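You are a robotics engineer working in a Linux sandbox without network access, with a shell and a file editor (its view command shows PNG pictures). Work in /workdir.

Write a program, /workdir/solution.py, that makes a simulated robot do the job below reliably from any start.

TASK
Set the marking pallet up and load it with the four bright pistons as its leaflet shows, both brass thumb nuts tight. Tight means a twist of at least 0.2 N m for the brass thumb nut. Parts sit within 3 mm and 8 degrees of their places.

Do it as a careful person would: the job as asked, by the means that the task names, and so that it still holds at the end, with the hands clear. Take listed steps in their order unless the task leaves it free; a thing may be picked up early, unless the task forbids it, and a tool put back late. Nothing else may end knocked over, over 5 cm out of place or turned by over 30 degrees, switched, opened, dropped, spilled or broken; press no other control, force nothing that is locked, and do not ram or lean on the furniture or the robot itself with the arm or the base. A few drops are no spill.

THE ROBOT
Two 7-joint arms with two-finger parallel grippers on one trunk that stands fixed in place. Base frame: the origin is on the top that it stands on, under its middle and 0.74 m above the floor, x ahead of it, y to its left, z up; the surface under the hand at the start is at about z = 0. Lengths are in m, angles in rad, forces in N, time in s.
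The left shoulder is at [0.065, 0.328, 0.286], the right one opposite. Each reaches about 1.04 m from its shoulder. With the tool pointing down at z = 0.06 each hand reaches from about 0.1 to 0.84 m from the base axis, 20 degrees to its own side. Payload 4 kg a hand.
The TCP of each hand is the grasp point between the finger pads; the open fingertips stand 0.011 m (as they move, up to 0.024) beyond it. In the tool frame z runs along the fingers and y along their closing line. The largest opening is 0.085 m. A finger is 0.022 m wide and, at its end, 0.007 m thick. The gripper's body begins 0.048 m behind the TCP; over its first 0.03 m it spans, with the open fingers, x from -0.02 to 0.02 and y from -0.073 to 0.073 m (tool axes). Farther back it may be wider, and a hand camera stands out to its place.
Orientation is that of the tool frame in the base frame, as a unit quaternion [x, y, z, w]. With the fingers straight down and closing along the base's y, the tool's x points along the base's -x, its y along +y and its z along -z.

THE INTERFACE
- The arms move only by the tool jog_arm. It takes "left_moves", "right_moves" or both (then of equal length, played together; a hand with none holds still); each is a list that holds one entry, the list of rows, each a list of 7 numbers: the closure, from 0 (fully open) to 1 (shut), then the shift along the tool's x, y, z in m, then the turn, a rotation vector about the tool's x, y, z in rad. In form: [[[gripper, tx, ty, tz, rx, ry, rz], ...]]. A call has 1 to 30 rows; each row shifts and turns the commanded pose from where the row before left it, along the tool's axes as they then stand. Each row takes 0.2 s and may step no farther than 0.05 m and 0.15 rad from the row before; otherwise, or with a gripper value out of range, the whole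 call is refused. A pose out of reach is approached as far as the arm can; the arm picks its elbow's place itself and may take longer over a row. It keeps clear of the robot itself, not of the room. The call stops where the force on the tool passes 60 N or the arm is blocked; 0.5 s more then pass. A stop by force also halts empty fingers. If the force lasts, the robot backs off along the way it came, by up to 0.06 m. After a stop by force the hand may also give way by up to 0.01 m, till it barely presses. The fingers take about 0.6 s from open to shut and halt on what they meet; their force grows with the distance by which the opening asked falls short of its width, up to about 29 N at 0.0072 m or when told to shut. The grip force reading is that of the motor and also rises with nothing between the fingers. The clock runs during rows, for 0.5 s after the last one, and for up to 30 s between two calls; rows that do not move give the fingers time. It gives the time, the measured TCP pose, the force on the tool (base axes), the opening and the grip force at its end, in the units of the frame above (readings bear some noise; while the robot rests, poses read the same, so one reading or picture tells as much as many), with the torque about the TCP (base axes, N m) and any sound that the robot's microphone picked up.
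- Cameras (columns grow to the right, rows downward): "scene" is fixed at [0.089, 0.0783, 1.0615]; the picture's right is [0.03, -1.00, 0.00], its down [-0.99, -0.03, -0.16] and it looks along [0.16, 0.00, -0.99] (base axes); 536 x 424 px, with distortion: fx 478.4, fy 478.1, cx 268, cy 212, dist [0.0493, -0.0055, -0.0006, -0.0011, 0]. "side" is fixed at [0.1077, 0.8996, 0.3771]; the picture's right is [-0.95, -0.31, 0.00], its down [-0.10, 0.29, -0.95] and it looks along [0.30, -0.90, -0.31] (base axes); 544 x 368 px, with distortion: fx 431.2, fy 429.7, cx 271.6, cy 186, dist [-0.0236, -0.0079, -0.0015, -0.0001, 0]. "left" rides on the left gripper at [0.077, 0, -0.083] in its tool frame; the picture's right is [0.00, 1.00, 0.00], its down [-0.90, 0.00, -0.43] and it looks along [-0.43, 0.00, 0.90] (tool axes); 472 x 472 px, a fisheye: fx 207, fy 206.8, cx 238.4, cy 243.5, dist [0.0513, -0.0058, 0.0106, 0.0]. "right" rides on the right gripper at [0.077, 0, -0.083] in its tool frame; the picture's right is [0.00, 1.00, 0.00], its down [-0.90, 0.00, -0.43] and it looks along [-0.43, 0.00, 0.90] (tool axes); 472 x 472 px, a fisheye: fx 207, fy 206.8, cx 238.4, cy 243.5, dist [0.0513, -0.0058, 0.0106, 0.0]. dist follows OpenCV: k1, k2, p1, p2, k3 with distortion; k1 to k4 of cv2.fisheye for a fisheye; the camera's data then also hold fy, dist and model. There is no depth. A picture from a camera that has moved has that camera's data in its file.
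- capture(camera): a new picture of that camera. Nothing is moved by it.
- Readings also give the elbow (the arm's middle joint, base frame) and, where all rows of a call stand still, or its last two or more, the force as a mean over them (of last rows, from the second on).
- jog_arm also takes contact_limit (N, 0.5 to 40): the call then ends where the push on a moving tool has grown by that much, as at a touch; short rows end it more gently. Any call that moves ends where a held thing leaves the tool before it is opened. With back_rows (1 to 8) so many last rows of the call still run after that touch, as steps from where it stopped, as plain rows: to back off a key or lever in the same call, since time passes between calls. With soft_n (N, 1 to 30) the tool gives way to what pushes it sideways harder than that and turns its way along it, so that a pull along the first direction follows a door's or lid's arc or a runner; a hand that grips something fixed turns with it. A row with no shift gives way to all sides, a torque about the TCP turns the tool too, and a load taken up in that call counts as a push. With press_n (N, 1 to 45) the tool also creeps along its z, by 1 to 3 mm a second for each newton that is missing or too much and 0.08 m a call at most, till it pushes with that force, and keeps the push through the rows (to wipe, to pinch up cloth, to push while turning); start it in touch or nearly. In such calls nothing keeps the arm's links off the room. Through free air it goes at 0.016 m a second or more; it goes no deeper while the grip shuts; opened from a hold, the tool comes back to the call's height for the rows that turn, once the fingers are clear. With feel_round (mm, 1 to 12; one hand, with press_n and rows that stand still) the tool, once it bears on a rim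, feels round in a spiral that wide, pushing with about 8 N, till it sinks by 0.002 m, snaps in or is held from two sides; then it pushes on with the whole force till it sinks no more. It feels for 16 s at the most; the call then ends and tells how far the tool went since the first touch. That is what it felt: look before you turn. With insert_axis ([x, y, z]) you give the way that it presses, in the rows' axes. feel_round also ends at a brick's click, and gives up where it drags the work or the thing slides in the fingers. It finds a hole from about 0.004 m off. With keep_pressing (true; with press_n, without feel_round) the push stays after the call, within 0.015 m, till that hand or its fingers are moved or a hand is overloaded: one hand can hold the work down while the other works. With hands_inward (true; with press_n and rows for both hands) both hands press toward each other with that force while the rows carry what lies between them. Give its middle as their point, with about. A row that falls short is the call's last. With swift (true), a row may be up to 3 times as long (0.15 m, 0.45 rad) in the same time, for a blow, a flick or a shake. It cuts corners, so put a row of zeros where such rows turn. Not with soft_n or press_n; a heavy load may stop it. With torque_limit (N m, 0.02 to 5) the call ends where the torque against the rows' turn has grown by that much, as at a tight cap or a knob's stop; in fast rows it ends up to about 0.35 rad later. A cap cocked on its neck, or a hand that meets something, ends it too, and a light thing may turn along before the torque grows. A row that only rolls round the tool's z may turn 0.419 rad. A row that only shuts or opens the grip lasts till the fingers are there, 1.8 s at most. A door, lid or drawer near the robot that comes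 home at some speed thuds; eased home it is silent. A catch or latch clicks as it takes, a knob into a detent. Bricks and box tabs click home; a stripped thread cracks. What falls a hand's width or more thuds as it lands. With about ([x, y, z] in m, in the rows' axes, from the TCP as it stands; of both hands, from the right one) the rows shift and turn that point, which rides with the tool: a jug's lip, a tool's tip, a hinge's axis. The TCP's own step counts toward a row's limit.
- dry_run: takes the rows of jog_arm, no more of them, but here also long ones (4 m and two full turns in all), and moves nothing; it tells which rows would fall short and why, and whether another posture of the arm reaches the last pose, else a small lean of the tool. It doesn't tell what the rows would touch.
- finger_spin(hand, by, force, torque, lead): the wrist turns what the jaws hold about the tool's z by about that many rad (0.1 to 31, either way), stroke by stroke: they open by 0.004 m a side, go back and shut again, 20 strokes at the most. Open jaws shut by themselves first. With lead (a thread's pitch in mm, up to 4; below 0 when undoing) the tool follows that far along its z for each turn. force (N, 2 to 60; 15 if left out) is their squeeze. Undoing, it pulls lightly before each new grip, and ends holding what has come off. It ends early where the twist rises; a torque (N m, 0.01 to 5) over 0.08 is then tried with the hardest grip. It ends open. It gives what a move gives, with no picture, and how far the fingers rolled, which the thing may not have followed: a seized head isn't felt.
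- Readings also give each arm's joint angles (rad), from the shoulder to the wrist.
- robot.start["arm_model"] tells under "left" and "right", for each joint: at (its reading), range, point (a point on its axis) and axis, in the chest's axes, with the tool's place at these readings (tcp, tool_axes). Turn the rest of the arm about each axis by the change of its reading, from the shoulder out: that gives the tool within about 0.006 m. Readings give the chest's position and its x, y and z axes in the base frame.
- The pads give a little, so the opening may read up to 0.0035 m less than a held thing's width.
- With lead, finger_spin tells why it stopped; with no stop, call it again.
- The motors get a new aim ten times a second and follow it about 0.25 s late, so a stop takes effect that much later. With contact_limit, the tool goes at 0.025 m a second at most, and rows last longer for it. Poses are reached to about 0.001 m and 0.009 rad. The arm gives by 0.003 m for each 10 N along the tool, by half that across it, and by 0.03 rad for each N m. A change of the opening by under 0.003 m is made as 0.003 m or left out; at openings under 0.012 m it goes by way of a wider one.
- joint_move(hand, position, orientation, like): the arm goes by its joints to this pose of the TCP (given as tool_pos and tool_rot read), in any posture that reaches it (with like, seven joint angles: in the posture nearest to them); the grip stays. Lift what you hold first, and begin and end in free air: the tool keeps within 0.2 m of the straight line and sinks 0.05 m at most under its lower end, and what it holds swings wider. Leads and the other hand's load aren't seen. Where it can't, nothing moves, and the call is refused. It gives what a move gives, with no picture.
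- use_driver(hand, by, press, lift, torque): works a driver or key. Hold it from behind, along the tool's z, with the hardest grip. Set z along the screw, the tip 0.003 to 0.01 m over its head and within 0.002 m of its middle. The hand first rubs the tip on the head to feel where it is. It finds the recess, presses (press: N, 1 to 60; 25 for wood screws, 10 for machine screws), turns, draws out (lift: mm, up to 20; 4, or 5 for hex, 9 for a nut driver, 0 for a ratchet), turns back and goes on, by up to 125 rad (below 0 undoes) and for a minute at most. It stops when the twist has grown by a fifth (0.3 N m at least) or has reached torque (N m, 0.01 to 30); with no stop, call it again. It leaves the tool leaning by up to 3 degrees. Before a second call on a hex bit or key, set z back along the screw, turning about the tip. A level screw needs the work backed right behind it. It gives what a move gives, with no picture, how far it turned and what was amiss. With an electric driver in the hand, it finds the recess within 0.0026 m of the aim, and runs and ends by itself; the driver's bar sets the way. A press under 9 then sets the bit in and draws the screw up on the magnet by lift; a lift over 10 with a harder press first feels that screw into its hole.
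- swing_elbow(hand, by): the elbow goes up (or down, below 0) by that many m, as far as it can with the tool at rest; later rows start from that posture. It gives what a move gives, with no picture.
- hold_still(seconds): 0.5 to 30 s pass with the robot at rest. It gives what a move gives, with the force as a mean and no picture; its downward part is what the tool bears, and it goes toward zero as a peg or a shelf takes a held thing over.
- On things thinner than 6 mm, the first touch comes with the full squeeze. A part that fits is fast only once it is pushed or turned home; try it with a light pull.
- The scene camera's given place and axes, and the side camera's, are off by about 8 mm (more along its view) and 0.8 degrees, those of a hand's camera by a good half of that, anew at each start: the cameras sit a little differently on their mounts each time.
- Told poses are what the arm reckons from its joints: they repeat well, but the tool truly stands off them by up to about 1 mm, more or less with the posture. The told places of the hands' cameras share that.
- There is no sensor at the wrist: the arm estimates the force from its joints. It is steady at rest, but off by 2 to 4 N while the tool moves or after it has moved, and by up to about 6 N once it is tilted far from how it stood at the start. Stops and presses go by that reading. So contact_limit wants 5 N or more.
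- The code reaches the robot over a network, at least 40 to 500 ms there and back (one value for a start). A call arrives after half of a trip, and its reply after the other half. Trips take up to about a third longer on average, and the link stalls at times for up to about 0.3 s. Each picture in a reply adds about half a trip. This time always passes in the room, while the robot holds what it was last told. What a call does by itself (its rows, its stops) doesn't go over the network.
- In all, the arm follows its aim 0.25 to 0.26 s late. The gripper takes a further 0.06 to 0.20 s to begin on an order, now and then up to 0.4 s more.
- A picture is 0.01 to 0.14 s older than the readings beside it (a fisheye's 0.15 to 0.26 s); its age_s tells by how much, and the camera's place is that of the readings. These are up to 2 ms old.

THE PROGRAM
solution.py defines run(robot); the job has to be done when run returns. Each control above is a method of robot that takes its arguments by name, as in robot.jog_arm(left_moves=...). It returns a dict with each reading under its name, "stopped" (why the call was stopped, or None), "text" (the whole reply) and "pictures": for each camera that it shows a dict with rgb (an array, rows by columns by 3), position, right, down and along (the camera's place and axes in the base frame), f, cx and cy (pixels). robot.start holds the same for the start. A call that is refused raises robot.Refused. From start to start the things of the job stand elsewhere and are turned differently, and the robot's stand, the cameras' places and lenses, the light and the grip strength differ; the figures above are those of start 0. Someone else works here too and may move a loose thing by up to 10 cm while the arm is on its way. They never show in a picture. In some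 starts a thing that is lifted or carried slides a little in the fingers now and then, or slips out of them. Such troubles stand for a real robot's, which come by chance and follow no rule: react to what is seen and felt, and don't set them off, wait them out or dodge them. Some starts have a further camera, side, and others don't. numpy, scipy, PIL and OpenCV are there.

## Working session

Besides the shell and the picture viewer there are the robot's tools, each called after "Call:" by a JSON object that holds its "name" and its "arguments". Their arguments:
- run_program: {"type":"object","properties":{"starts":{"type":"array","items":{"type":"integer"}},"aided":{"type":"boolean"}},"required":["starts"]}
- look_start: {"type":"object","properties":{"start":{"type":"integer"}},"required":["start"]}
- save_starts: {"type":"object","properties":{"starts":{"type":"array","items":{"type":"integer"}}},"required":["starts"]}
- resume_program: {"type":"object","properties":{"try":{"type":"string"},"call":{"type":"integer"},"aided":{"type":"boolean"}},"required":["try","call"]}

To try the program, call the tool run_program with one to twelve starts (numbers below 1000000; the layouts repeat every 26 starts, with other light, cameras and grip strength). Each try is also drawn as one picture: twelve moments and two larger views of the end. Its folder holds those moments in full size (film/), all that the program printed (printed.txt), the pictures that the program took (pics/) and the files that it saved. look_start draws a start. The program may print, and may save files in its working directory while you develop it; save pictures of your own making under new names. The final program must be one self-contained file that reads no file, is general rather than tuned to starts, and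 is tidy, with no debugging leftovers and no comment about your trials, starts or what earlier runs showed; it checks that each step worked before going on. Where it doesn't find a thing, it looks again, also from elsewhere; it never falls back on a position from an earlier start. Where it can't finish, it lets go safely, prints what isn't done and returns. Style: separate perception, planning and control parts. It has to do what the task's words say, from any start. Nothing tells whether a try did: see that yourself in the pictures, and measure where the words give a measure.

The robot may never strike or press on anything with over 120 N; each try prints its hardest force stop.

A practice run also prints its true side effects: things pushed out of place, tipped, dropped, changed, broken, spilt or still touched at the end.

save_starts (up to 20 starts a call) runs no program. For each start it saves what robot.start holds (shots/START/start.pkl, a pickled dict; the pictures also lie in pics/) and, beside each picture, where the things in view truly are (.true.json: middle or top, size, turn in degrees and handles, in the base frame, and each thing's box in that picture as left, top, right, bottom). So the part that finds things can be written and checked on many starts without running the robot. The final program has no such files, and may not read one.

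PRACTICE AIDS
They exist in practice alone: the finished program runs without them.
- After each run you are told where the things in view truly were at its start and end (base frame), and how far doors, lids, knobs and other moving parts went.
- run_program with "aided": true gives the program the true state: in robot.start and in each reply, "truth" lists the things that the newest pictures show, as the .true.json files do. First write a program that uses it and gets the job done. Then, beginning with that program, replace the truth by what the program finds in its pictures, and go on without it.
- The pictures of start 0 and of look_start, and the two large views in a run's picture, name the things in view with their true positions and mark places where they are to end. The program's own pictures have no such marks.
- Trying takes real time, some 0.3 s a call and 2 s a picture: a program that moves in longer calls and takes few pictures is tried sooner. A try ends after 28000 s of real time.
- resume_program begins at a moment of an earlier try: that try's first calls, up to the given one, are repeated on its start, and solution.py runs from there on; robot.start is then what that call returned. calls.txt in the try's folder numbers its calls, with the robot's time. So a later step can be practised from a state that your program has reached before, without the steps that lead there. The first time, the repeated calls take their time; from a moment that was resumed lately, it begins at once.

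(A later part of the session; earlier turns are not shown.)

```bash
cd /workdir && cat src/60_space.py src/70_arm.py
```

```text
# ======================================================================================
# Planning: free space, postures and routes
# ======================================================================================

SWIVELS = np.radians([0, -15, 15, -30, 30, -50, 50, -75, 75])
LEVERS = np.array([0.7, 0.7, 0.45, 0.55, 0.25, 0.33, 0.1])
LINK_RADII = np.array([0.066] * 4 + [0.06] * 5 + [0.05] * 2)
RAISED = np.array([0, 0.1, 0, 1.15, 0, 1.75, 0])
ROUTE_MARGIN, SIGHT = 0.014, 0.03


@functools.lru_cache(maxsize=None)
def hand_balls(opening, grain):
    """The hand as balls, from the fingertips back, with the sharp corners that meet things first."""
    hand = hand_solid(opening)
    corners = [(x * PAD_WIDTH / 2, y * (opening / 2 + out), fingertip(opening), 0)
               for x in (-1, 1) for y in (-1, 1) for out in (0, 0.007)]
    corners += [np.array(corner) * MM for corner in (
        (37, 0, -86, 3), (89, 0, -79, 3), *((-53, y, z, 3) for y in (-14, 14) for z in (-84, -119)))]
    body = np.vstack([hand.balls(grain), fittings().balls(0.014), corners])
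    return body[np.argsort(-body[:, 2])]


def travel(a, b):
    """About how far the arm's farthest points go between two postures."""
    return norm((a - b) * LEVERS)


class Space:
    """What one arm has to keep clear of, and the postures and routes that do."""

    def __init__(self, chain, solid):
        self.chain, self.solid = chain, solid

    def hand_room(self, tools, body):
        """The clearance of balls that ride on the tool, for each of its poses."""
        room = np.full(tools.shape[:-2], SIGHT)
        for chunk in np.array_split(body, -(-len(body) // 48)):
            points = apply(tools, chunk[:, :3])
            near = self.solid.around(points, chunk[:, 3].max() + SIGHT)
            room = np.minimum(room, (near.distance(points) - chunk[:, 3]).min(axis=-1))
        return room

    def arm_room(self, q, body):
        """The clearance of the links from the room, and of the hand from the upper arm."""
        shoulder, elbow, wrist, tool = (v[..., None, :] if v.shape[-1] == 3 else v for v in self.chain.joints(q))
        back = apply(tool, [-0.17 * Z])
        points = np.concatenate([a + np.array(shares)[:, None] * (b - a) for a, b, shares in (
            (shoulder, elbow, (0.45, 0.63, 0.82, 1)), (elbow, wrist, (0.2, 0.4, 0.6, 0.8, 1)),
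            (wrist, back, (0.5, 1)))], axis=-2)
        room = (self.solid.around(points, 0.1).distance(points) - LINK_RADII).min(axis=-1)
        hand, upper = apply(tool, body[:, :3]) - shoulder, elbow - shoulder
        share = np.clip(np.sum(hand * upper, axis=-1) / self.chain.upper ** 2, 0, 1)
        own = norm(hand - share[..., None] * upper) - body[:, 3] - LINK_RADII[0]
        return np.minimum(room, own.min(axis=-1))

    def room(self, q, body):
        return np.minimum(self.arm_room(q, body), self.hand_room(self.chain.tool(q), body))

    def postures(self, tools, *onward):
        """For each pose the easiest posture and its cost, and those at poses that follow from it."""
        body = hand_balls(0.04, 0.02)
        found = np.zeros((1 + len(onward), len(tools), 7))
        costs = np.full(len(tools), np.inf)
        reach = norm(tools[:, :3, 3] - self.chain.hand * tools[:, :3, 2] - self.chain.shoulder)
        possible = (reach > 0.235) & (reach < self.chain.upper + self.chain.fore - 0.004)
        for swivel in SWIVELS:
            todo = np.nonzero(possible & (costs > swivel ** 2 + 0.25))[0]
            if not len(todo):
                break
            q, good = self.chain.solve(tools[todo], swivel)
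            chain = [q]
            for goals in onward:
                there, miss = self.chain.refine(q, goals[todo], 4)
                good &= (miss < MM) & (np.abs(there - q).max(axis=-1) < 1.0)
                chain.append(there)
            chain = np.array(chain)
            slack = self.chain.slack(chain).min(axis=0)
            room = self.arm_room(chain, body).min(axis=0)
            cost = (swivel ** 2 + np.sum(ramp(slack, 0.25, 0.0) ** 2, axis=-1)
                    + ramp(chain[..., 3].min(axis=0), 0.6, 0.1) + ramp(room, SIGHT, 0.0))
            better = good & (slack.min(axis=-1) > 0.04) & (room > 0.004) & (cost < costs[todo])
            costs[todo[better]], found[:, todo[better]] = cost[better], chain[:, better]
        return costs, *found

    def route(self, start, goal, body):
        """Postures between which straight moves of the joints are free, or None."""
        ends = np.array([start, goal])
        end_room = self.room(ends, body)

        def is_free(q):
            away = np.stack([travel(q, end) for end in ends], axis=-1)
            return self.room(q, body) > np.minimum(ROUTE_MARGIN, (end_room - 2 * MM + 0.05 * away).min(axis=-1))

        nodes, verdicts = ends, {}
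        for vias in self.detours(ends):
            vias = vias[(self.chain.slack(vias).min(axis=-1) > 0.05) & is_free(vias)]
            nodes = np.vstack([nodes, vias[:40]])
            lengths = travel(nodes[:, None], nodes) + 0.05
            for edge, free in verdicts.items():
                lengths[edge] = lengths[edge[::-1]] = lengths[edge] if free else np.inf
            for _ in range(80):
                reached, previous = dijkstra(lengths, indices=1, return_predecessors=True)
                if np.isinf(reached[0]):
                    break
                path = [0]
                while path[-1] != 1:
                    path.append(int(previous[path[-1]]))
                for edge in zip(path, path[1:]):
                    if edge not in verdicts:
                        a, b = nodes[list(edge)]
                        steps = np.linspace(a, b, 3 + int(np.abs(a - b) @ LEVERS / 0.025))
                        verdicts[edge] = verdicts[edge[::-1]] = is_free(steps).all()
                    if not verdicts[edge]:
                        lengths[edge] = lengths[edge[::-1]] = np.inf
                        break
                else:
                    return nodes[path[1:]]
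        return None

    def detours(self, ends):
        """Ever wilder postures to pass through: the straight way lifted, then drawn in, then any."""
        line = np.linspace(*ends, 5)
        tools = self.chain.tool(line)
        yield np.vstack([self.chain.refine(line, shifted(tools, lift * Z))[0] for lift in (0.03, 0.07, 0.13, 0.22)])
        yield np.vstack([line + share * (RAISED - line) * [0, 1, 1, 1, 1, 1, 0] for share in (0.4, 0.7, 1)])
        chance = np.random.default_rng(0)
        for spread in (0.25, 0.5, 0.8, 1.1):
            yield ends[0] + chance.random((120, 1)) * (ends[1] - ends[0]) + chance.normal(0, spread, (120, 7))
# ======================================================================================
# Control: the arms
# ======================================================================================

LEG, SHORT_LEG = 1.1, 0.09


class Trouble(Exception):
    """A step did not go as planned; it may go better when tried again."""


class Arm:
    """One arm's readings and moves, and what it holds."""

    def __init__(self, rig, side, start):
        self.rig, self.side = rig, side
        self.chain = Chain(start["arm_model"][side], start["chest position"])
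        self.read(start)
        self.aim, self.closure = self.tool, 0.0
        self.mount = self.rest = self.kind = self.grip = self.hold = None

    def read(self, reply):
        turn_now = Rotation.from_quat(reply[self.side + "_tool_rot"]).as_matrix()
        self.tool = pose(reply[self.side + "_tool_pos"], turn_now)
        self.posture = np.array(reply[self.side + "_joint angles"], float)
        self.force = np.array(reply[self.side + "_ft_force"], float)
        self.torque = np.array(reply[self.side + "_torque"], float)
        self.opening = float(reply[self.side + "_opening"])

    def solid(self, posture=None):
        if posture is None:
            return arm_solid(self.chain, self.posture) + (hand_solid(self.opening) + fittings()).moved(self.tool)
        hand = hand_solid(FULL_OPENING) + fittings()
        return arm_solid(self.chain, posture) + hand.moved(self.chain.tool(posture))

    def facing(self, point):
        """The yaw that points from this arm's base to a point."""
        return math.atan2(*(point - self.chain.shoulder)[1::-1])

    def load(self):
        return self.kind.model.solid.moved(self.hold) if self.kind else Solid()

    def balls(self):
        return np.vstack([hand_balls(round(self.opening, 3), 0.012), self.load().balls(0.008)])

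    def has_lost_load(self):
        width = self.grip.width if self.kind else 0.0
        return self.opening < min(width - 0.004, 0.6 * width + 0.01)

    def play(self, rows, **options):
        """Plays rows of shifts and turns; gives why they were stopped, if they were."""
        for first in range(0, len(rows), 30):
            moves = [[[self.closure, *map(float, row)] for row in rows[first:first + 30]]]
            reply = self.rig.call("jog_arm", **{self.side + "_moves": moves}, **options)
            if reply["stopped"] or "commanded pose" in reply["text"] or "press_n" in options:
                self.aim = self.tool
                return reply["stopped"] or "the pose was not reached"
        return None

    def jog(self, goal, step=0.03, spin=0.12, pause=0, **options):
        """Goes straight to a pose; gives why it was stopped, if it was."""
        distance, angle = gap(self.aim, goal)
        way = between(self.aim, goal, np.linspace(0, 1, 2 + int(max(distance / step, angle / spin))))
        rows = [(*move[:3, 3], *rotvec(move[:3, :3])) for move in inverse(way[:-1]) @ way[1:]]
        start, self.aim = self.aim, goal
        stopped = self.play(rows + [np.zeros(6)] * pause, **options)
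        if stopped and "row's line" in stopped and distance > MM:
            self.aim = between(start, goal, (self.tool - start)[:3, 3] @ (goal - start)[:3, 3] / distance ** 2)
        return stopped

    def rise(self, height, **options):
        stopped = self.jog(shifted(self.aim, height * Z), **options)
        if height > 0.02 and gap(self.aim, self.tool)[0] > 1.4 * MM:
            self.aim = self.tool
        return stopped

    def set_opening(self, opening):
        self.closure = float(np.clip(1 - opening / FULL_OPENING, 0, 1))
        self.play([np.zeros(6)])

    def follow(self, route):
        """Goes by the joints from posture to posture; tells whether it got there."""
        for posture in route:
            legs = 1 + int(np.abs(posture - self.posture)[:6].max() / LEG)
            if not all(self.move_joints(leg) for leg in np.linspace(self.posture, posture, legs + 1)[1:]):
                return False
        return True

    def move_joints(self, posture, splits=4):
        """One straight move of the joints. If it is refused it is made in halves, and the last bit by rows."""
        tool = self.chain.tool(posture)
        try:
            stopped = self.rig.call(
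                "joint_move", hand=self.side, position=tool[:3, 3].tolist(), like=posture.tolist(),
                orientation=Rotation.from_matrix(tool[:3, :3]).as_quat().tolist())["stopped"]
            self.aim = self.tool if stopped else tool
        except Trouble:
            if travel(posture, self.posture) > SHORT_LEG:
                halves = ((self.posture + posture) / 2, posture)
                return splits > 0 and all(self.move_joints(half, splits - 1) for half in halves)
            stopped = self.jog(tool, step=0.01, contact_limit=12)
        elbows = self.chain.joints(np.array([posture, self.posture]))[1]
        return not stopped and norm(elbows[0] - elbows[1]) < 0.07 and gap(self.tool, tool)[0] < 0.012

    def feel_for_hole(self, force, radius):
        """Presses the held part straight down and feels round till it sinks."""
        self.play([np.zeros(6)] * 2, press_n=force, feel_round=radius / MM, insert_axis=(-self.tool[2, :3]).tolist())

    def spin(self, angle, torque, pitch):
        """Screws what lies between the fingers on; tells whether it came to a stop."""
        reply = self.rig.call("finger_spin", hand=self.side, by=angle, force=15, torque=torque, lead=pitch)
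        self.aim, self.closure = self.tool, 1 - self.opening / FULL_OPENING
        return "twist" in reply["text"]

    def make_room_to_roll(self, angle):
        """Rolls the open hand back if its last joint is too near its limit to roll on by an angle."""
        if self.posture[6] + angle > self.chain.high[6] - 0.1:
            self.jog(self.aim @ flat_pose(0, 0, 0, -angle))


class Rig:
    """The robot: passes calls on, keeps the arms' readings and takes pictures."""

    def __init__(self, robot):
        self.robot = robot
        self.arms = [Arm(self, side, robot.start) for side in ("left", "right")]
        self.stand = stand_solid([arm.chain for arm in self.arms])

    def call(self, name, **arguments):
        try:
            reply = getattr(self.robot, name)(**arguments)
        except self.robot.Refused as refusal:
            raise Trouble(f"the robot refused {name}: {refusal}") from refusal
        for arm in self.arms:
            arm.read(reply)
        return reply

    def other(self, arm):
        return next(other for other in self.arms if other is not arm)

    def view(self, picture):
        body = self.stand + joined(arm.solid() for arm in self.arms)
        return View(picture, body[body.distances(np.array(picture["position"], float)) > 0.012])

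    def capture(self, camera):
        return self.view(self.robot.capture(camera=camera)["pictures"][camera])

    def look(self, arm):
        view = self.capture(arm.side)
        if arm.mount is not None:
            view.frame, view.trust = view.told @ arm.mount, 1
        return view
```

```bash
cd /workdir && grep -n "PICK\|PUT\|slipped\|HOLD\|SEAT\|found no\|not where" runs/034_start100/printed.txt | cut -c1-230 | head -60; cat dev/log.sh; ls runs/034_start100; grep -i "spigot" runs/034_start100/*.txt | grep -v printed | head
```

```text
66:== PICK blue spigot (326.0 262.7 20.0) yaw -0.3 tilt 0.0 sc 0.82 gr 1.33 S left cost 0.6 pitch 0 grip 0 goal 1.7s
77:== PUT (344.7 105.5 18.0) yaw -86.9 tilt 0.0 cost 0.2
97:== PICK blue spigot (202.5 366.2 12.2) yaw -21.1 tilt 28.4 sc 0.80 gr 1.64 L left cost 6.2 pitch 50 grip 0 goal 3.0s
110:the blue spigot slipped out of the fingers
120:== PICK blue spigot (139.4 347.0 18.7) yaw 39.1 tilt 21.6 sc 0.73 gr 0.80 L left cost 3.8 pitch 22 grip 0 goal 3.9s
125:the blue spigot is not where it was seen
127:== PICK blue spigot (140.9 345.0 25.7) yaw -163.9 tilt 159.3 sc 0.87 gr 0.97 L left cost 50.7 pitch 155 grip 8 STAGE159 45.7s
138:== PUT (209.7 119.0 25.9) yaw 151.1 tilt 159.3 cost 41.8
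166:== PICK blue spigot (212.6 117.2 19.3) yaw -10.0 tilt 21.7 sc 0.67 gr 0.67 L left cost 1.3 pitch 0 grip 0 goal 0.4s
179:== PUT (428.6 29.8 18.0) yaw 93.1 tilt 0.0 cost 0.2
197:== PUT (428.8 29.8 18.0) yaw 93.1 tilt 0.0 cost 0.0
215:== PUT (428.8 29.6 18.0) yaw 93.0 tilt 0.0 cost 0.0
233:== PUT (428.7 29.6 18.0) yaw 93.0 tilt 0.0 cost 0.0
251:== PUT (90.0 -160.0 10.0) yaw 45.0 tilt 0.0 cost 40.3
264:== PUT (210.0 120.0 10.0) yaw -90.0 tilt 0.0 cost 40.6
277:== PUT None
278:== PUT (88.2 -161.8 22.9) yaw -45.0 tilt 60.0 cost 43.2
298:== PICK blue spigot (81.8 -164.2 17.1) yaw -61.4 tilt 40.2 sc 0.71 gr 0.81 L left cost 2.9 pitch 0 grip 0 goal 1.6s
310:== PUT (429.1 30.2 18.0) yaw 93.1 tilt 0.0 cost 0.3
328:== PUT (429.1 30.0 18.0) yaw 93.0 tilt 0.0 cost 0.0
346:== PUT (428.9 29.8 18.0) yaw 93.0 tilt 0.0 cost 0.0
364:== PUT (429.0 29.7 18.0) yaw 93.0 tilt 0.0 cost 0.0
382:== PUT (10.0 -170.0 10.0) yaw 45.0 tilt 0.0 cost 40.4
401:== PICK blue spigot (10.1 -170.4 23.9) yaw 0.0 tilt 180.0 sc 0.83 gr 0.84 S left cost 31.9 pitch 180 grip 8 STAGE180 58.2s
413:== PUT (10.0 -170.0 23.9) yaw -92.2 tilt 180.0 cost 25.9
433:== PICK blue spigot (9.8 -169.2 24.1) yaw -177.8 tilt 179.2 sc 0.83 gr 0.76 L left cost 22.7 pitch 110 grip 10 STAGE60 25.4s
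437:found no way for the arm
439:== PICK blue spigot (9.8 -169.2 24.1) yaw -177.8 tilt 179.2 sc 0.83 gr 0.76 L left cost 26.3 pitch 135 grip 10 STAGE60 44.4s
440:  #274 REFUSED joint_move it found no way there; nothing moved
442:  #276 REFUSED joint_move it found no way there; nothing moved
443:  #277 REFUSED joint_move it found no way there; nothing moved
444:  #278 REFUSED joint_move it found no way there; nothing moved
446:  #280 REFUSED joint_move it found no way there; nothing moved
447:  #281 REFUSED joint_move it found no way there; nothing moved
449:  #283 REFUSED joint_move it found no way there; nothing moved
451:  #285 REFUSED joint_move it found no way there; nothing moved
452:  #286 REFUSED joint_move it found no way there; nothing moved
453:  #287 REFUSED joint_move it found no way there; nothing moved
455:  #289 REFUSED joint_move it found no way there; nothing moved
457:  #291 REFUSED joint_move it found no way there; nothing moved
458:  #292 REFUSED joint_move it found no way there; nothing moved
460:  #294 REFUSED joint_move it found no way there; nothing moved
461:  #295 REFUSED joint_move it found no way there; nothing moved
463:  #297 REFUSED joint_move it found no way there; nothing moved
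464:  #298 REFUSED joint_move it found no way there; nothing moved
466:  #300 REFUSED joint_move it found no way there; nothing moved
468:  #302 REFUSED joint_move it found no way there; nothing moved
469:  #303 REFUSED joint_move it found no way there; nothing moved
470:  #304 REFUSED joint_move it found no way there; nothing moved
472:  #306 REFUSED joint_move it found no way there; nothing moved
473:  #307 REFUSED joint_move it found no way there; nothing moved
475:  #309 REFUSED joint_move it found no way there; nothing moved
476:  #310 REFUSED joint_move it found no way there; nothing moved
478:  #312 REFUSED joint_move it found no way there; nothing moved
480:found no way for the arm
482:== PICK blue spigot (9.8 -169.2 24.1) yaw -177.8 tilt 179.2 sc 0.83 gr 0.76 L left cost 27.7 pitch 110 grip 10 STAGE60 53.5s
486:found no way for the arm
488:== PICK blue spigot (9.8 -169.2 24.1) yaw -177.8 tilt 179.2 sc 0.83 gr 0.76 L left cost 31.2 pitch 135 grip 10 STAGE60 50.6s
489:  #317 REFUSED joint_move it found no way there; nothing moved
490:  #318 REFUSED joint_move it found no way there; nothing moved
#!/bin/bash
# brief log of a run
grep -v "^  #\|held sup\|pallet sup\|== STATE\|focus\|seated\|update " runs/$1/printed.txt | cut -c1-${2:-150}
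calls.txt
film
film.png
log_00.pkl
log_01.pkl
log_02.pkl
log_03.pkl
pics
printed.txt
solution.py
state_024.pkl
state_044.pkl
state_054.pkl
state_063.pkl
state_082.pkl
state_177.pkl
state_249.pkl
state_270.pkl
state_273.pkl
state_313.pkl
state_316.pkl
state_352.pkl
state_355.pkl
state_391.pkl
state_394.pkl
state_436.pkl
```

```bash
cd /workdir && cat dev/hooks.py; cat dev/views.py; cat dev/pic.py
```

```text
# ---------------- dev hooks ----------------
import pickle, time, sys, os, traceback
np.set_printoptions(precision=3, suppress=True, linewidth=220)
def show(F): return '(%.1f %.1f %.1f) yaw %.1f tilt %.1f' % (*(F[:3, 3] * 1000), np.degrees(yaw_of(F)), np.degrees(tilt_of(F)))
def rel(A, B):
    D = inverse(A) @ B
    return 'd %s r %s' % ((D[:3, 3] * 1000).round(1), np.degrees(rotvec(D[:3, :3])).round(1))
DEV = dict(n=0, job=None)
class Recorder:
    def __init__(s, robot):
        s._r, s.Refused, s.start = robot, robot.Refused, robot.start
        s.f = type(robot).__name__ != 'Fake'
        s.dump('start', {}, robot.start)
    def dump(s, name, kw, r):
        if not s.f: return
        if isinstance(r, dict):
            r = dict(r); r['pictures'] = {c: {**p, 'rgb': int(np.asarray(p['rgb']).sum())} for c, p in r.get('pictures', {}).items()}
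        with open('log_%02d.pkl' % (DEV['n'] // 150), 'ab') as f: pickle.dump((name, kw, r), f)
    def __getattr__(s, name):
        def call(**kw):
            DEV['n'] += 1
            try: r = getattr(s._r, name)(**kw)
            except s.Refused as e:
                s.dump(name, kw, str(e)); print('  #%d REFUSED' % DEV['n'], name, e); raise
            s.dump(name, kw, r)
            if name == 'capture': print('  #%d capture' % DEV['n']); return r
            side = kw.get('hand') or ('left' if 'left_moves' in kw else 'right')
            extra = ' | '.join(l.replace('the force on the tool changed by as much as was asked; the commanded pose now lies on the row\'s line, as far along as the tool got', 'TOUCH').replace(' (left hand)', '').replace('the left tool went since the first touch', 'went') for l in r['text'].split('\n') if not l.startswith(('time', 'left_', 'right_', 'chest', 'right joints', 'left joints')))
            opts = {k: v for k, v in kw.items() if k not in ('hand', 'position', 'orientation', 'like', 'left_moves', 'right_moves', 'insert_axis')}
            p = np.array(r[side + '_tool_pos']) * 1000
            aim = [a for a in DEV['job'].scout.rig.arms if a.side == side][0].aim
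            err = (p - aim[:3, 3] * 1000).round(1) if name == 'jog_arm' else ''
            print('  #%d %s %s %s %s e%s F%s op %.1f t %.0f %s' % (DEV['n'], side[0], name[:5], opts or '', p.round(1), err, np.array(r[side + '_ft_force']), r[side + '_opening'] * 1000, r['time'], extra))
            return r
        return call
def trace(cls, name, after=None, before=None):
    f = getattr(cls, name)
    def g(*a, **k):
        if before: before(*a, **k)
        t = time.process_time(); r = f(*a, **k)
        if after: after(r, time.process_time() - t, *a, **k)
        return r
    setattr(cls, name, g)
def ptxt(p): return '%s %s sc %.2f gr %.2f %s' % (p.kind.name, show(p.frame), p.score, p.grain * 1000, 'S' if p.spread is STEADY else 'L') + (' bore %.1f' % p.bore if p.kind in PISTONS else '')
def before_update(sc, view, focus=None, enough=0): DEV['parts'] = list(sc.parts); DEV['old'] = None if focus is None else focus.frame
def after_update(r, t, sc, view, focus=None, enough=0):
    for p in sc.parts:
        if p not in DEV['parts']: print('     + ' + ptxt(p))
    for p in DEV['parts']:
        if p not in sc.parts: print('     - ' + ptxt(p))
    if focus is not None: print('     focus', ptxt(focus), rel(DEV['old'], focus.frame))
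    if t > 3: print('     update %.1f s' % t)
trace(Scene, 'update', after_update, before_update)
_held = Scene.find_held
Scene.find_held = lambda sc, *a: _held(*a)
trace(Scene, 'find_held', lambda r, t, sc, v, k, grip, tool, hold: print('     held sup %.2f n %d' % (r.support, r.counts[0]), 'shift', ((apply(r.frame, k.model.middle) - apply(hold, k.model.middle)) * 1000).round(1), 'rot', np.degrees(rotvec(r.frame[:3, :3] @ hold[:3, :3].T)).round(1)))
trace(Scene, 'fit_pallet', lambda r, t, sc, m, v, F, reaches: reaches and print('     pallet sup %.2f n %d' % (r.support, r.counts[0]), rel(sc.pallet, r.frame)))
trace(Handler, 'felt_twist', lambda r, t, *a: print('== TWIST %.3f' % r))
trace(Scout, 'inspect', None, lambda s: print('== INSPECT'))
trace(Scene, 'find_seated', lambda r, t, sc, v, k, F, *a: print('     seated', ptxt(r), 'vs release', rel(F, r.frame), 'vs goal', min((rel(sc.pallet @ g, k.twin(r.frame, sc.pallet @ g)) for g in k.goals if norm((sc.pallet @ g - r.frame)[:2, 3]) < .02), default='')))
trace(Scene, 'follow_tab', lambda r, t, sc, v, g: print('     tab hole off by', (sc.tab_offset(g) * 1000).round(1)))
trace(Planner, 'spinning', lambda r, t, *a: print('== SPIN', None if r is None else 'lean %.0f cost %.1f' % (180 - np.degrees(tilt_of(r.tool)), r.cost)))
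trace(Handler, 'choose', lambda r, t, j, p: print('== PICK', ptxt(p), r[0].side, 'cost %.1f pitch %.0f grip %d' % (r[1].cost, 180 - np.degrees(tilt_of(r[1].hold)), p.kind.grips.index(r[1].grip)), 'goal' if r[1].target.goal is not None else 'STAGE%.0f' % np.degrees(tilt_of(r[1].target.frames[0])), '%.1fs' % t))
trace(Planner, 'placing', lambda r, t, *a: print('== PUT', None if r is None else '%s cost %.1f' % (show(r.tool @ r.hold), r.cost)))
trace(Scout, 'calibrate', lambda r, t, j, a: print('== mount', show(a.mount), 'pallet', show(j.scene.pallet)))
trace(Scout, 'survey', lambda r, t, j: print('== SURVEY\n' + '\n'.join('     ' + ptxt(p) for p in sorted(j.scene.parts, key=lambda p: p.kind.name))))
def save_state(j, kind):
    j = j.scout
    if not j.rig.robot.f: return
    sc = j.scene
    st = dict(n=DEV['n'], start={k: v for k, v in DEV['start'].items() if k != 'pictures'}, arm=j.arm.side, ground={k: getattr(sc.ground, k).astype(bool) for k in ('bare', 'filled', 'searched', 'vacant')}, clutter=vars(sc.clutter),
              scene={k: getattr(sc, k) for k in ('pallet', 'kit', 'leaflets', 'bench_end', 'changed')},
              arms={a.side: dict(mount=a.mount, rest=a.rest, closure=a.closure, aim=a.aim) for a in j.rig.arms},
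              parts=[(STEPS.index(p.kind), p.frame, p.spread is STEADY, p.score, p.grain, [i for i, g in enumerate(p.kind.goals) if g is p.goal], p.bore) for p in sc.parts], upset=[STEPS.index(k) for k in sc.upset])
    pickle.dump(st, open('state_%03d.pkl' % DEV['n'], 'wb')); print('== STATE', DEV['n'], kind.name)
trace(Job, 'advance', None, save_state)
_run, _init = run, Job.__init__
def init(j, robot):
    _init(j, robot); DEV['job'] = j
Job.__init__ = init
def load_state(j):
    st, sc = DEV['state'], j.scene
    vars(sc).update(st['scene']); vars(sc.ground).update(st['ground']); sc.ground.filled = sc.ground.filled.astype(int); sc.clutter = Solid(**st['clutter'])
    for a in j.rig.arms:
        vars(a).update(st['arms'][a.side])
        if a.side == st['arm']: j.arm = a
    sc.upset |= {STEPS[k] for k in st.get('upset', [])}
    for k, F, steady, score, grain, g, *bore in st['parts']:
        sc.parts.append(Part(STEPS[k], F, STEADY if steady else LEANING, score, 0, grain, STEPS[k].goals[g[0]] if g else None, 0, 0))
def run(robot):
    DEV['start'] = robot.start
    if RESUME:
        sts = [pickle.load(open(f if f[0] == '/' else '/workdir/runs/%s/state_%03d.pkl' % (f.split(':')[0], int(f.split(':')[1])), 'rb')) for f in RESUME.split(',')]
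        st = DEV['state'] = min(sts, key=lambda st: sum(norm(a['aim'][:3, 3] - robot.start[s + '_tool_pos']) for s, a in st['arms'].items())); DEV['n'] = st['n']
        robot.start.setdefault('arm_model', st['start']['arm_model']); robot.start.setdefault('pictures', {})
        Scout.survey = load_state
    t = time.time()
    try: _run(Recorder(robot))
    except Exception: print('CRASH'); traceback.print_exc(file=sys.stdout)
    print('real %.0f s cpu %.0f s calls %d' % (time.time() - t, time.process_time(), DEV['n']))
"""views_of(run) -> {call: View} with the calibrated mounts and robot blockers, without replaying"""
exec(open('/workdir/dev/replay.py').read())
import re
def views_of(run,src=True):
    d='/workdir/runs/'+run; log=load_log(d)
    if 'View' not in globals(): load_code(d,src)
    sts=sorted(glob.glob(d+'/state_*.pkl'),key=lambda f:int(f.split('_')[-1][:-4])); st=pickle.load(open(sts[-1],'rb'))
    off=int(re.search(r'#(\d+)',open(d+'/printed.txt').read()).group(1))-1
    class R: start={**st['start'],**log[0][2]}
    rig=Rig(R); out={}
    for n,(name,kw,r) in enumerate(log):
        if isinstance(r,str) or n==0: continue
        if name!='capture':
            for a in rig.arms: a.read(r)
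            continue
        (cam,p),=decode(r)['pictures'].items()
        if cam not in st['arms'] or st['arms'][cam]['mount'] is None: continue
        v=rig.view(p); v.frame=v.told@st['arms'][cam]['mount']; v.trust=1; a=[a for a in rig.arms if a.side==cam][0]; v.tool=a.tool; v.opening=a.opening; out[n+off]=v
    return out
def scene_at(run,n):
    num=lambda f:int(f.split('_')[-1][:-4]); f=[f for f in sorted(glob.glob('/workdir/runs/%s/state_*.pkl'%run),key=num) if num(f)<=n][-1]; st=pickle.load(open(f,'rb')); sc=Scene()
    vars(sc).update(st['scene']); sc.clutter=Solid(**st['clutter'])
    for k,F,steady,score,grain,g,*_ in st['parts']: sc.parts.append(Part(STEPS[k],F,STEADY if steady else LEANING,score,0,grain,STEPS[k].goals[g[0]] if g else None))
    return sc
"""python3 dev/pic.py run call1 call2 ... [--crop x0 y0 x1 y1] -> tmp/p.png"""
import sys; exec(open('/workdir/dev/replay.py').read())
a=sys.argv[1:]; box=None
if '--crop' in a: i=a.index('--crop'); box=[int(v) for v in a[i+1:i+5]]; a=a[:i]
d='/workdir/runs/'+a[0]; log=load_log(d); import re
off=0
m=re.search(r'#(\d+)',open(d+'/printed.txt').read()); off=int(m.group(1))-1
ims=[]
for n in a[1:]:
    name,kw,r=log[int(n)-off]; im=cv2.imread(PICS[list(r['pictures'].values())[0]['rgb']])
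    if box: im=im[box[1]:box[3],box[0]:box[2]]
    s=(1500//min(len(a)-1,3) if len(a)>2 else 900)/im.shape[1]; im=cv2.resize(im,None,fx=s,fy=s,interpolation=cv2.INTER_CUBIC)
    im=(255*(im/255.)**.75).astype(np.uint8); cv2.putText(im,n,(5,22),0,.7,(0,0,255),2); ims.append(im)
c=min(3,len(ims))
while len(ims)%c: ims.append(0*ims[0])
cv2.imwrite('/workdir/tmp/p.png',np.vstack([np.hstack(ims[i:i+c]) for i in range(0,len(ims),c)]))
```

```bash
cd /workdir && sed -n 97,200p runs/034_start100/printed.txt | cut -c1-200
```

```text
== PICK blue spigot (202.5 366.2 12.2) yaw -21.1 tilt 28.4 sc 0.80 gr 1.64 L left cost 6.2 pitch 50 grip 0 goal 3.0s
  #45 l joint  [284.9 251.6 119.9] e F[ 0.3  0.8 -0.5] op 23.9 t 137 
  #46 l joint  [224.  351.2 115.4] e F[1.1 1.3 0.6] op 23.9 t 140 
  #47 l jog_a  [223.7 351.  115.3] e[-0.1  0.2 -0.4] F[1.1 1.4 0.7] op 41.2 t 142 
  #48 capture
     focus blue spigot (200.7 368.9 10.7) yaw -20.3 tilt 25.7 sc 0.83 gr 0.98 L d [-3.1  1.7 -0.4] r [1.5 3.4 0.2]
  #49 l jog_a  [226.8 350.  112.3] e[-0.4 -0.1 -0.1] F[ 0.1 -1.2  0.6] op 41.2 t 144 
  #50 l jog_a {'contact_limit': 9} [198.8 365.   49.2] e[-0.6  0.4 -0.6] F[0.  0.9 0.1] op 41.2 t 148 
  #51 capture
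     focus blue spigot (200.6 369.5 13.6) yaw -19.6 tilt 28.3 sc 0.77 gr 0.69 L d [0.9 1.  2.6] r [ 2.5 -1.6  0.3]
  #52 l jog_a {'contact_limit': 9} [197.8 364.6  51.9] e[ 0.   0.4 -0.6] F[0.2 0.5 0.2] op 41.2 t 149 
  #53 l jog_a  [197.6 364.6  52. ] e[-0.2  0.4 -0.5] F[-0.1  0.6  0.6] op 15.1 t 150 
  #54 l jog_a  [197.1 364.1 135.4] e[ -0.7  -0.1 -37.7] F[-0.9  0.   0.4] op 0.0 t 152 stopped in row 7: the held thing left the tool; the commanded pose is now the measured one
the blue spigot slipped out of the fingers
== STATE 54 blue spigot
  #55 l joint  [252.3 459.6 111.8] e F[-1.1 -0.6  0.4] op 0.0 t 156 
  #56 l jog_a  [251.9 459.1 112. ] e[-0.1 -0.1 -0.4] F[-1.   1.   1.8] op 85.3 t 157 
  #57 capture
     + blue spigot (138.2 345.9 16.4) yaw 40.9 tilt 19.9 sc 0.62 gr 1.09 L
  #58 l joint  [232.1 369.8  83. ] e F[-0.9  0.8 -2.1] op 85.3 t 160 
  #59 l jog_a  [232.3 370.   83. ] e[-0.2 -0.3 -0.2] F[-0.8  0.8 -2.1] op 85.3 t 161 
  #60 capture
     focus blue spigot (139.4 347.0 18.7) yaw 39.1 tilt 21.6 sc 0.73 gr 0.80 L d [1.6 0.8 2.1] r [ 1.7  1.  -1.9]
== PICK blue spigot (139.4 347.0 18.7) yaw 39.1 tilt 21.6 sc 0.73 gr 0.80 L left cost 3.8 pitch 22 grip 0 goal 3.9s
  #61 l joint  [191.9 340.4 114.4] e F[1.6 0.4 3.2] op 85.3 t 169 
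  #62 l jog_a  [191.8 340.5 114.3] e[-0.2 -0.5  0.1] F[1.6 0.5 3.2] op 41.2 t 170 
  #63 capture
     focus blue spigot (140.9 345.0 25.7) yaw -163.9 tilt 159.3 sc 0.87 gr 0.97 L d [-0.3  0.3  7.5] r [  0.2 174.4  -1.9]
the blue spigot is not where it was seen
== STATE 63 blue spigot
== PICK blue spigot (140.9 345.0 25.7) yaw -163.9 tilt 159.3 sc 0.87 gr 0.97 L left cost 50.7 pitch 155 grip 8 STAGE159 45.7s
  #64 l joint  [186.9 317.4  92.8] e F[ 0.  -0.8  0.6] op 41.2 t 209 
  #65 l jog_a  [186.9 317.4  92.9] e[-0.1  0.3  0.3] F[ 0.  -0.7  0.6] op 79.2 t 210 
  #66 capture
     focus blue spigot (140.8 345.2 24.2) yaw -135.4 tilt 158.3 sc 0.91 gr 0.88 L d [ 0.  -0.3  1.5] r [-1.3  5.2  0.1]
  #67 l jog_a  [193.4 321.1  88.3] e[ 0.3 -0.1  0.3] F[ 0.2 -0.8  0.8] op 79.2 t 212 
  #68 l jog_a {'contact_limit': 9} [148.6 340.9  36.6] e[-0.5  0.2 -0.5] F[0.4 0.2 1.1] op 79.2 t 216 
  #69 capture
     focus blue spigot (141.1 344.6 24.3) yaw -140.4 tilt 158.3 sc 0.77 gr 0.58 L d [ 0.2 -0.6 -0.4] r [-0.1 -0.9 -0.4]
  #70 l jog_a  [148.7 340.9  36.7] e[-0.4  0.2 -0.4] F[0.4 0.2 1.3] op 52.7 t 218 
  #71 l jog_a  [148.9 340.2 157. ] e[-0.2 -0.5 -0.8] F[ 1.1 -0.6 -0.1] op 52.7 t 221 
== PUT (209.7 119.0 25.9) yaw 151.1 tilt 159.3 cost 41.8
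  #72 l joint  [210.5 110.5 158.2] e F[ 1.9 -0.2 -0.1] op 52.7 t 224 
  #73 l jog_a  [210.7 110.8 158.4] e[-0.  -0.3  0. ] F[ 1.8 -0.1  0. ] op 52.7 t 225 
  #74 capture
     held sup 0.28 n 206 shift [-0.5  0.2  1.6] rot [0.9 1.3 1. ]
     pallet sup 0.78 n 195 d [-0.1 -0.6  0.4] r [-0.   0.   0.1]
  #75 l jog_a  [210.6 110.8 158.3] e[-0.1 -0.3 -0.1] F[ 1.8 -0.1  0. ] op 52.7 t 226 
  #76 l jog_a {'contact_limit': 12} [211.4 110.5  45.7] e[ 0.7 -0.6  0.3] F[ 0.1 -1.5  1.6] op 52.7 t 232 
  #77 capture
     held sup 0.28 n 203 shift [-1.6 -0.   3. ] rot [0.9 1.5 0.4]
     pallet sup 0.60 n 140 d [ 0.4 -0.2  0.2] r [-0.   0.1  0. ]
  #78 l jog_a {'contact_limit': 8} [211.6 110.2  40.2] e[ 0.9 -0.9  7.8] F[1.8 0.6 2.9] op 52.7 t 234 stopped in row 5: TOUCH
  #79 l jog_a  [211.6 110.2  40.1] e[ 0.9 -0.9 -0.1] F[1.9 0.5 2.1] op 61.9 t 236 
  #80 l jog_a  [211.7 110.1  90.2] e[ 1. -1.  0.] F[1.7 1.  1.7] op 61.9 t 238 
  #81 capture
     seated blue spigot (210.9 116.4 25.4) yaw 147.0 tilt 159.5 sc 0.59 gr 0.67 L vs release d [-0.5 -2.5  1.6] r [ 0.6 -0.9  0.6] vs goal 
     focus blue spigot (212.6 117.2 19.3) yaw -10.0 tilt 21.7 sc 0.67 gr 0.67 L d [-1.  -1.1  6.2] r [   4.8 -175.7    2.5]
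  #82 l jog_a  [211.7 110.  158.9] e[ 1.  -1.1  0.5] F[1.7 0.6 0.7] op 61.9 t 241 
== STATE 82 blue spigot
== INSPECT
  #83 l joint  [463.4 -29.8 154.4] e F[ 0.4  1.5 -1.6] op 61.9 t 250 
  #84 l jog_a  [463.3 -30.1 154.1] e[-0.1 -0.  -0.2] F[-0.1  1.1 -0.7] op 84.8 t 251 
  #85 capture
  #86 l joint  [463.  165.3 154.2] e F[-1.3 -0.8  0.9] op 84.8 t 253 
  #87 l jog_a  [463.1 165.  154.4] e[-0.3 -0.1  0.1] F[-1.7 -0.4  1. ] op 84.8 t 254 
  #88 capture
     pallet sup 0.94 n 691 d [-0.1  0.2  0.3] r [ 0.1  0.  -0.1]
     pallet sup 0.94 n 695 d [-0.1  0.2 -0.3] r [ 0.2 -0.2 -0. ]
== PICK blue spigot (212.6 117.2 19.3) yaw -10.0 tilt 21.7 sc 0.67 gr 0.67 L left cost 1.3 pitch 0 grip 0 goal 0.4s
  #89 l joint  [206.5  78.  118.6] e F[ 1.6  2.  -2.2] op 84.8 t 259 
  #90 l jog_a  [206.7  78.  118.5] e[-0.2  0.1 -0.5] F[ 1.6  2.  -2.1] op 40.3 t 260 
  #91 capture
     focus blue spigot (213.9 118.3 17.4) yaw -11.8 tilt 19.1 sc 0.71 gr 1.00 L d [ 1.1  0.5 -2.2] r [-2.8 -3.6 -1.2]
     update 3.9 s
  #92 l jog_a  [202.1  84.9 119. ] e[-0.4 -0.2  0.1] F[ 0.2 -0.9  0.9] op 40.3 t 265 
  #93 l jog_a {'contact_limit': 9} [209.6 106.7  52.3] e[-0.3 -0.1 -0.4] F[-0.3 -0.6 -0.3] op 40.3 t 268 
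  #94 capture
     focus blue spigot (213.7 118.1 18.8) yaw -10.7 tilt 21.2 sc 0.65 gr 0.65 L d [-0.   0.3  1.4] r [2.2 1.3 0.9]
  #95 l jog_a {'contact_limit': 9} [210.6 105.3  53.1] e[ 0.3  0.2 -0.6] F[-0.4  1.8  1. ] op 40.3 t 271 
  #96 l jog_a  [210.7 105.3  53.1] e[ 0.4  0.2 -0.6] F[-0.4  2.2  1.2] op 14.1 t 272 
  #97 l jog_a  [210.9 105.4 173.5] e[0.6 0.3 0.1] F[ 0.2 -0.7 -0.1] op 14.1 t 274 
== PUT (428.6 29.8 18.0) yaw 93.1 tilt 0.0 cost 0.2
  #98 l joint  [428.3  30.7 166.7] e F[-0.9 -2.  -2.8] op 14.1 t 278 
  #99 l jog_a  [428.2  30.7 166.8] e[-0.4  0.7  0. ] F[-0.9 -2.1 -2.7] op 14.1 t 279 
  #100 capture
     held sup 0.70 n 203 shift [ 1.4 -0.5 -0.8] rot [ 0.3 -1.  -0.2]
     pallet sup 0.92 n 513 d [0.1 0.5 0.6] r [ 0.  0. -0.]
  #101 l jog_a  [428.1  31.7 166.9] e[-0.2 -0.2  0.1] F[ 0.4  0.2 -3. ] op 14.1 t 280 
  #102 l jog_a {'contact_limit': 12} [428.2  31.2  73.3] e[-0.1 -0.7  2.4] F[-0.7 -0.6  4.6] op 14.1 t 285 
  #103 capture
     held sup 0.74 n 203 shift [-0.1 -0.2  0.3] rot [ 0.1 -0.1 -0.1]
     pallet sup 0.93 n 393 d [0.4 0.  0.7] r [ 0.1  0.1 -0.1]
  #104 l jog_a  [428.5  31.2  73.2] e[ 0.4 -0.4  7. ] F[-1.3  1.7 13.3] op 14.1 t 286 
  #105 l jog_a {'contact_limit': 8} [427.7  31.4  67.5] e[-0.4 -0.2 15.3] F[ 0.6  0.5 -0.7] op 14.1 t 288 stopped in row 5: TOUCH
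  #106 l jog_a {'press_n': 10, 'feel_round': 3.0} [428.2  28.3  67.3] e[ 0.1 -3.3 -0.2] F[2.3 2.4 6.8] op 14.1 t 305 went: [0.0004, -0.0031, -0.0001]
  #107 l jog_a {'contact_limit': 8} [427.4  28.1  67.3] e[-0.8 -0.2 15.1] F[0.8 2.4 0.3] op 14.1 t 306 stopped in row 3: TOUCH
  #108 l jog_a {'press_n': 10, 'feel_round': 3.0} [427.1  26.1  67.4] e[-1.1 -2.2  0.1] F[ 1.1 -0.5  5.5] op 14.1 t 324 went: [0.0005, -0.0024, 0.0]
  #109 l jog_a {'contact_limit': 8} [426.4  26.4  67.4] e[-0.7  0.3 15.2] F[ 2.3 -1.4 -3.5] op 14.1 t 325 stopped in row 3: TOUCH
  #110 l jog_a  [424.8  27.  166.1] e[-2.3  0.9 -0.7] F[-0.6  0.3 -1.1] op 14.1 t 327 
== PUT (428.8 29.8 18.0) yaw 93.1 tilt 0.0 cost 0.0
  #111 l joint  [427.7  31.3 166.1] e F[ 1.5  1.  -0.8] op 14.1 t 328 
  #112 l jog_a  [427.9  31.5 165.9] e[-0.2 -0.3 -0.3] F[ 1.6  1.  -0.7] op 14.1 t 329 
  #113 capture
```

View /workdir/runs/034_start100/film.png

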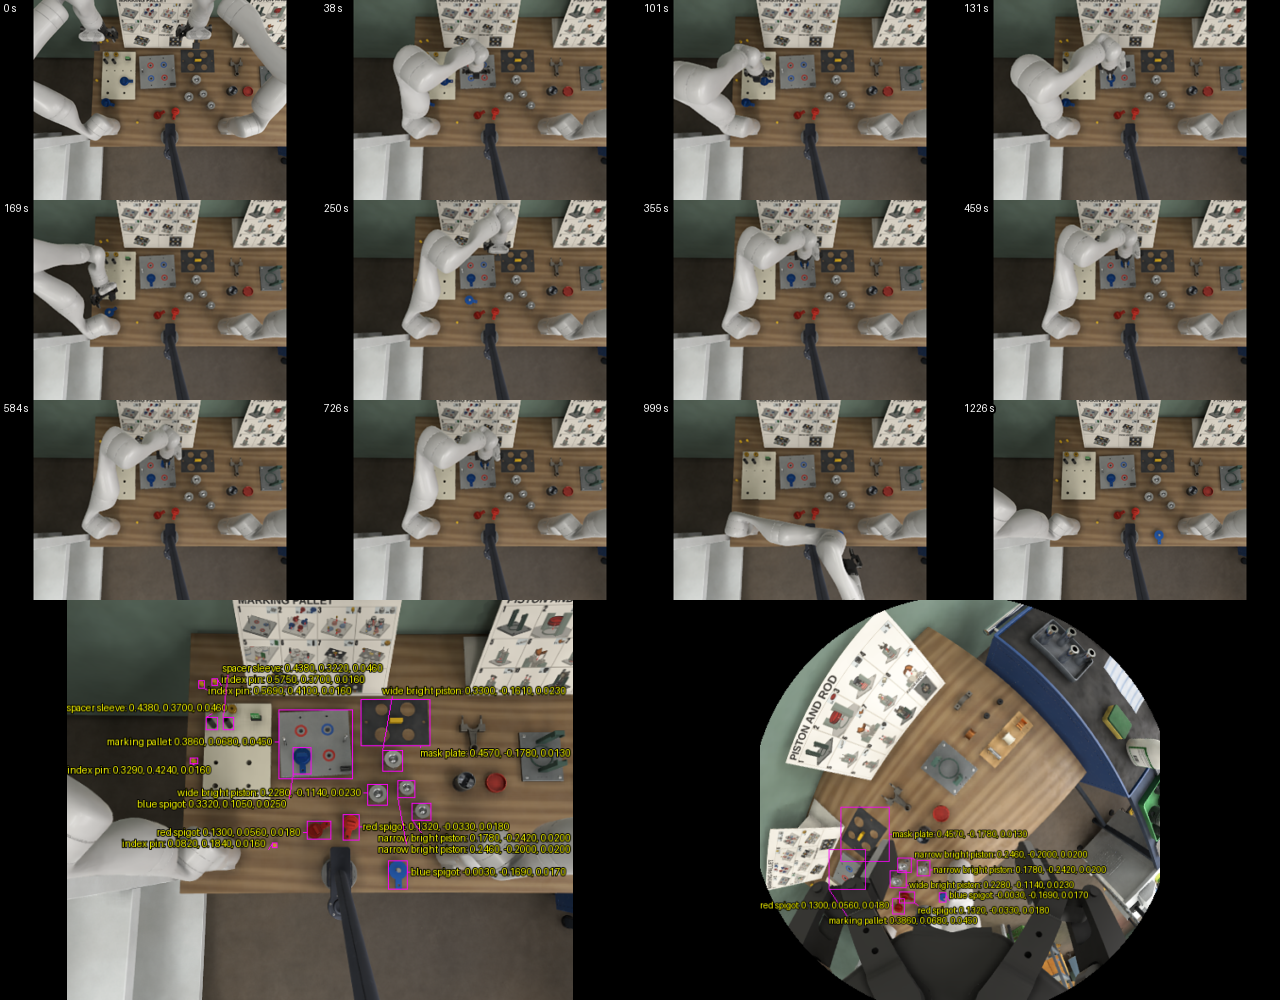

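```bash
cd /workdir && python3 dev/pic.py 034_start100 60 63 66 69 74 81 91 94 100 --crop 140 160 340 360
```

```text
(no output)
```

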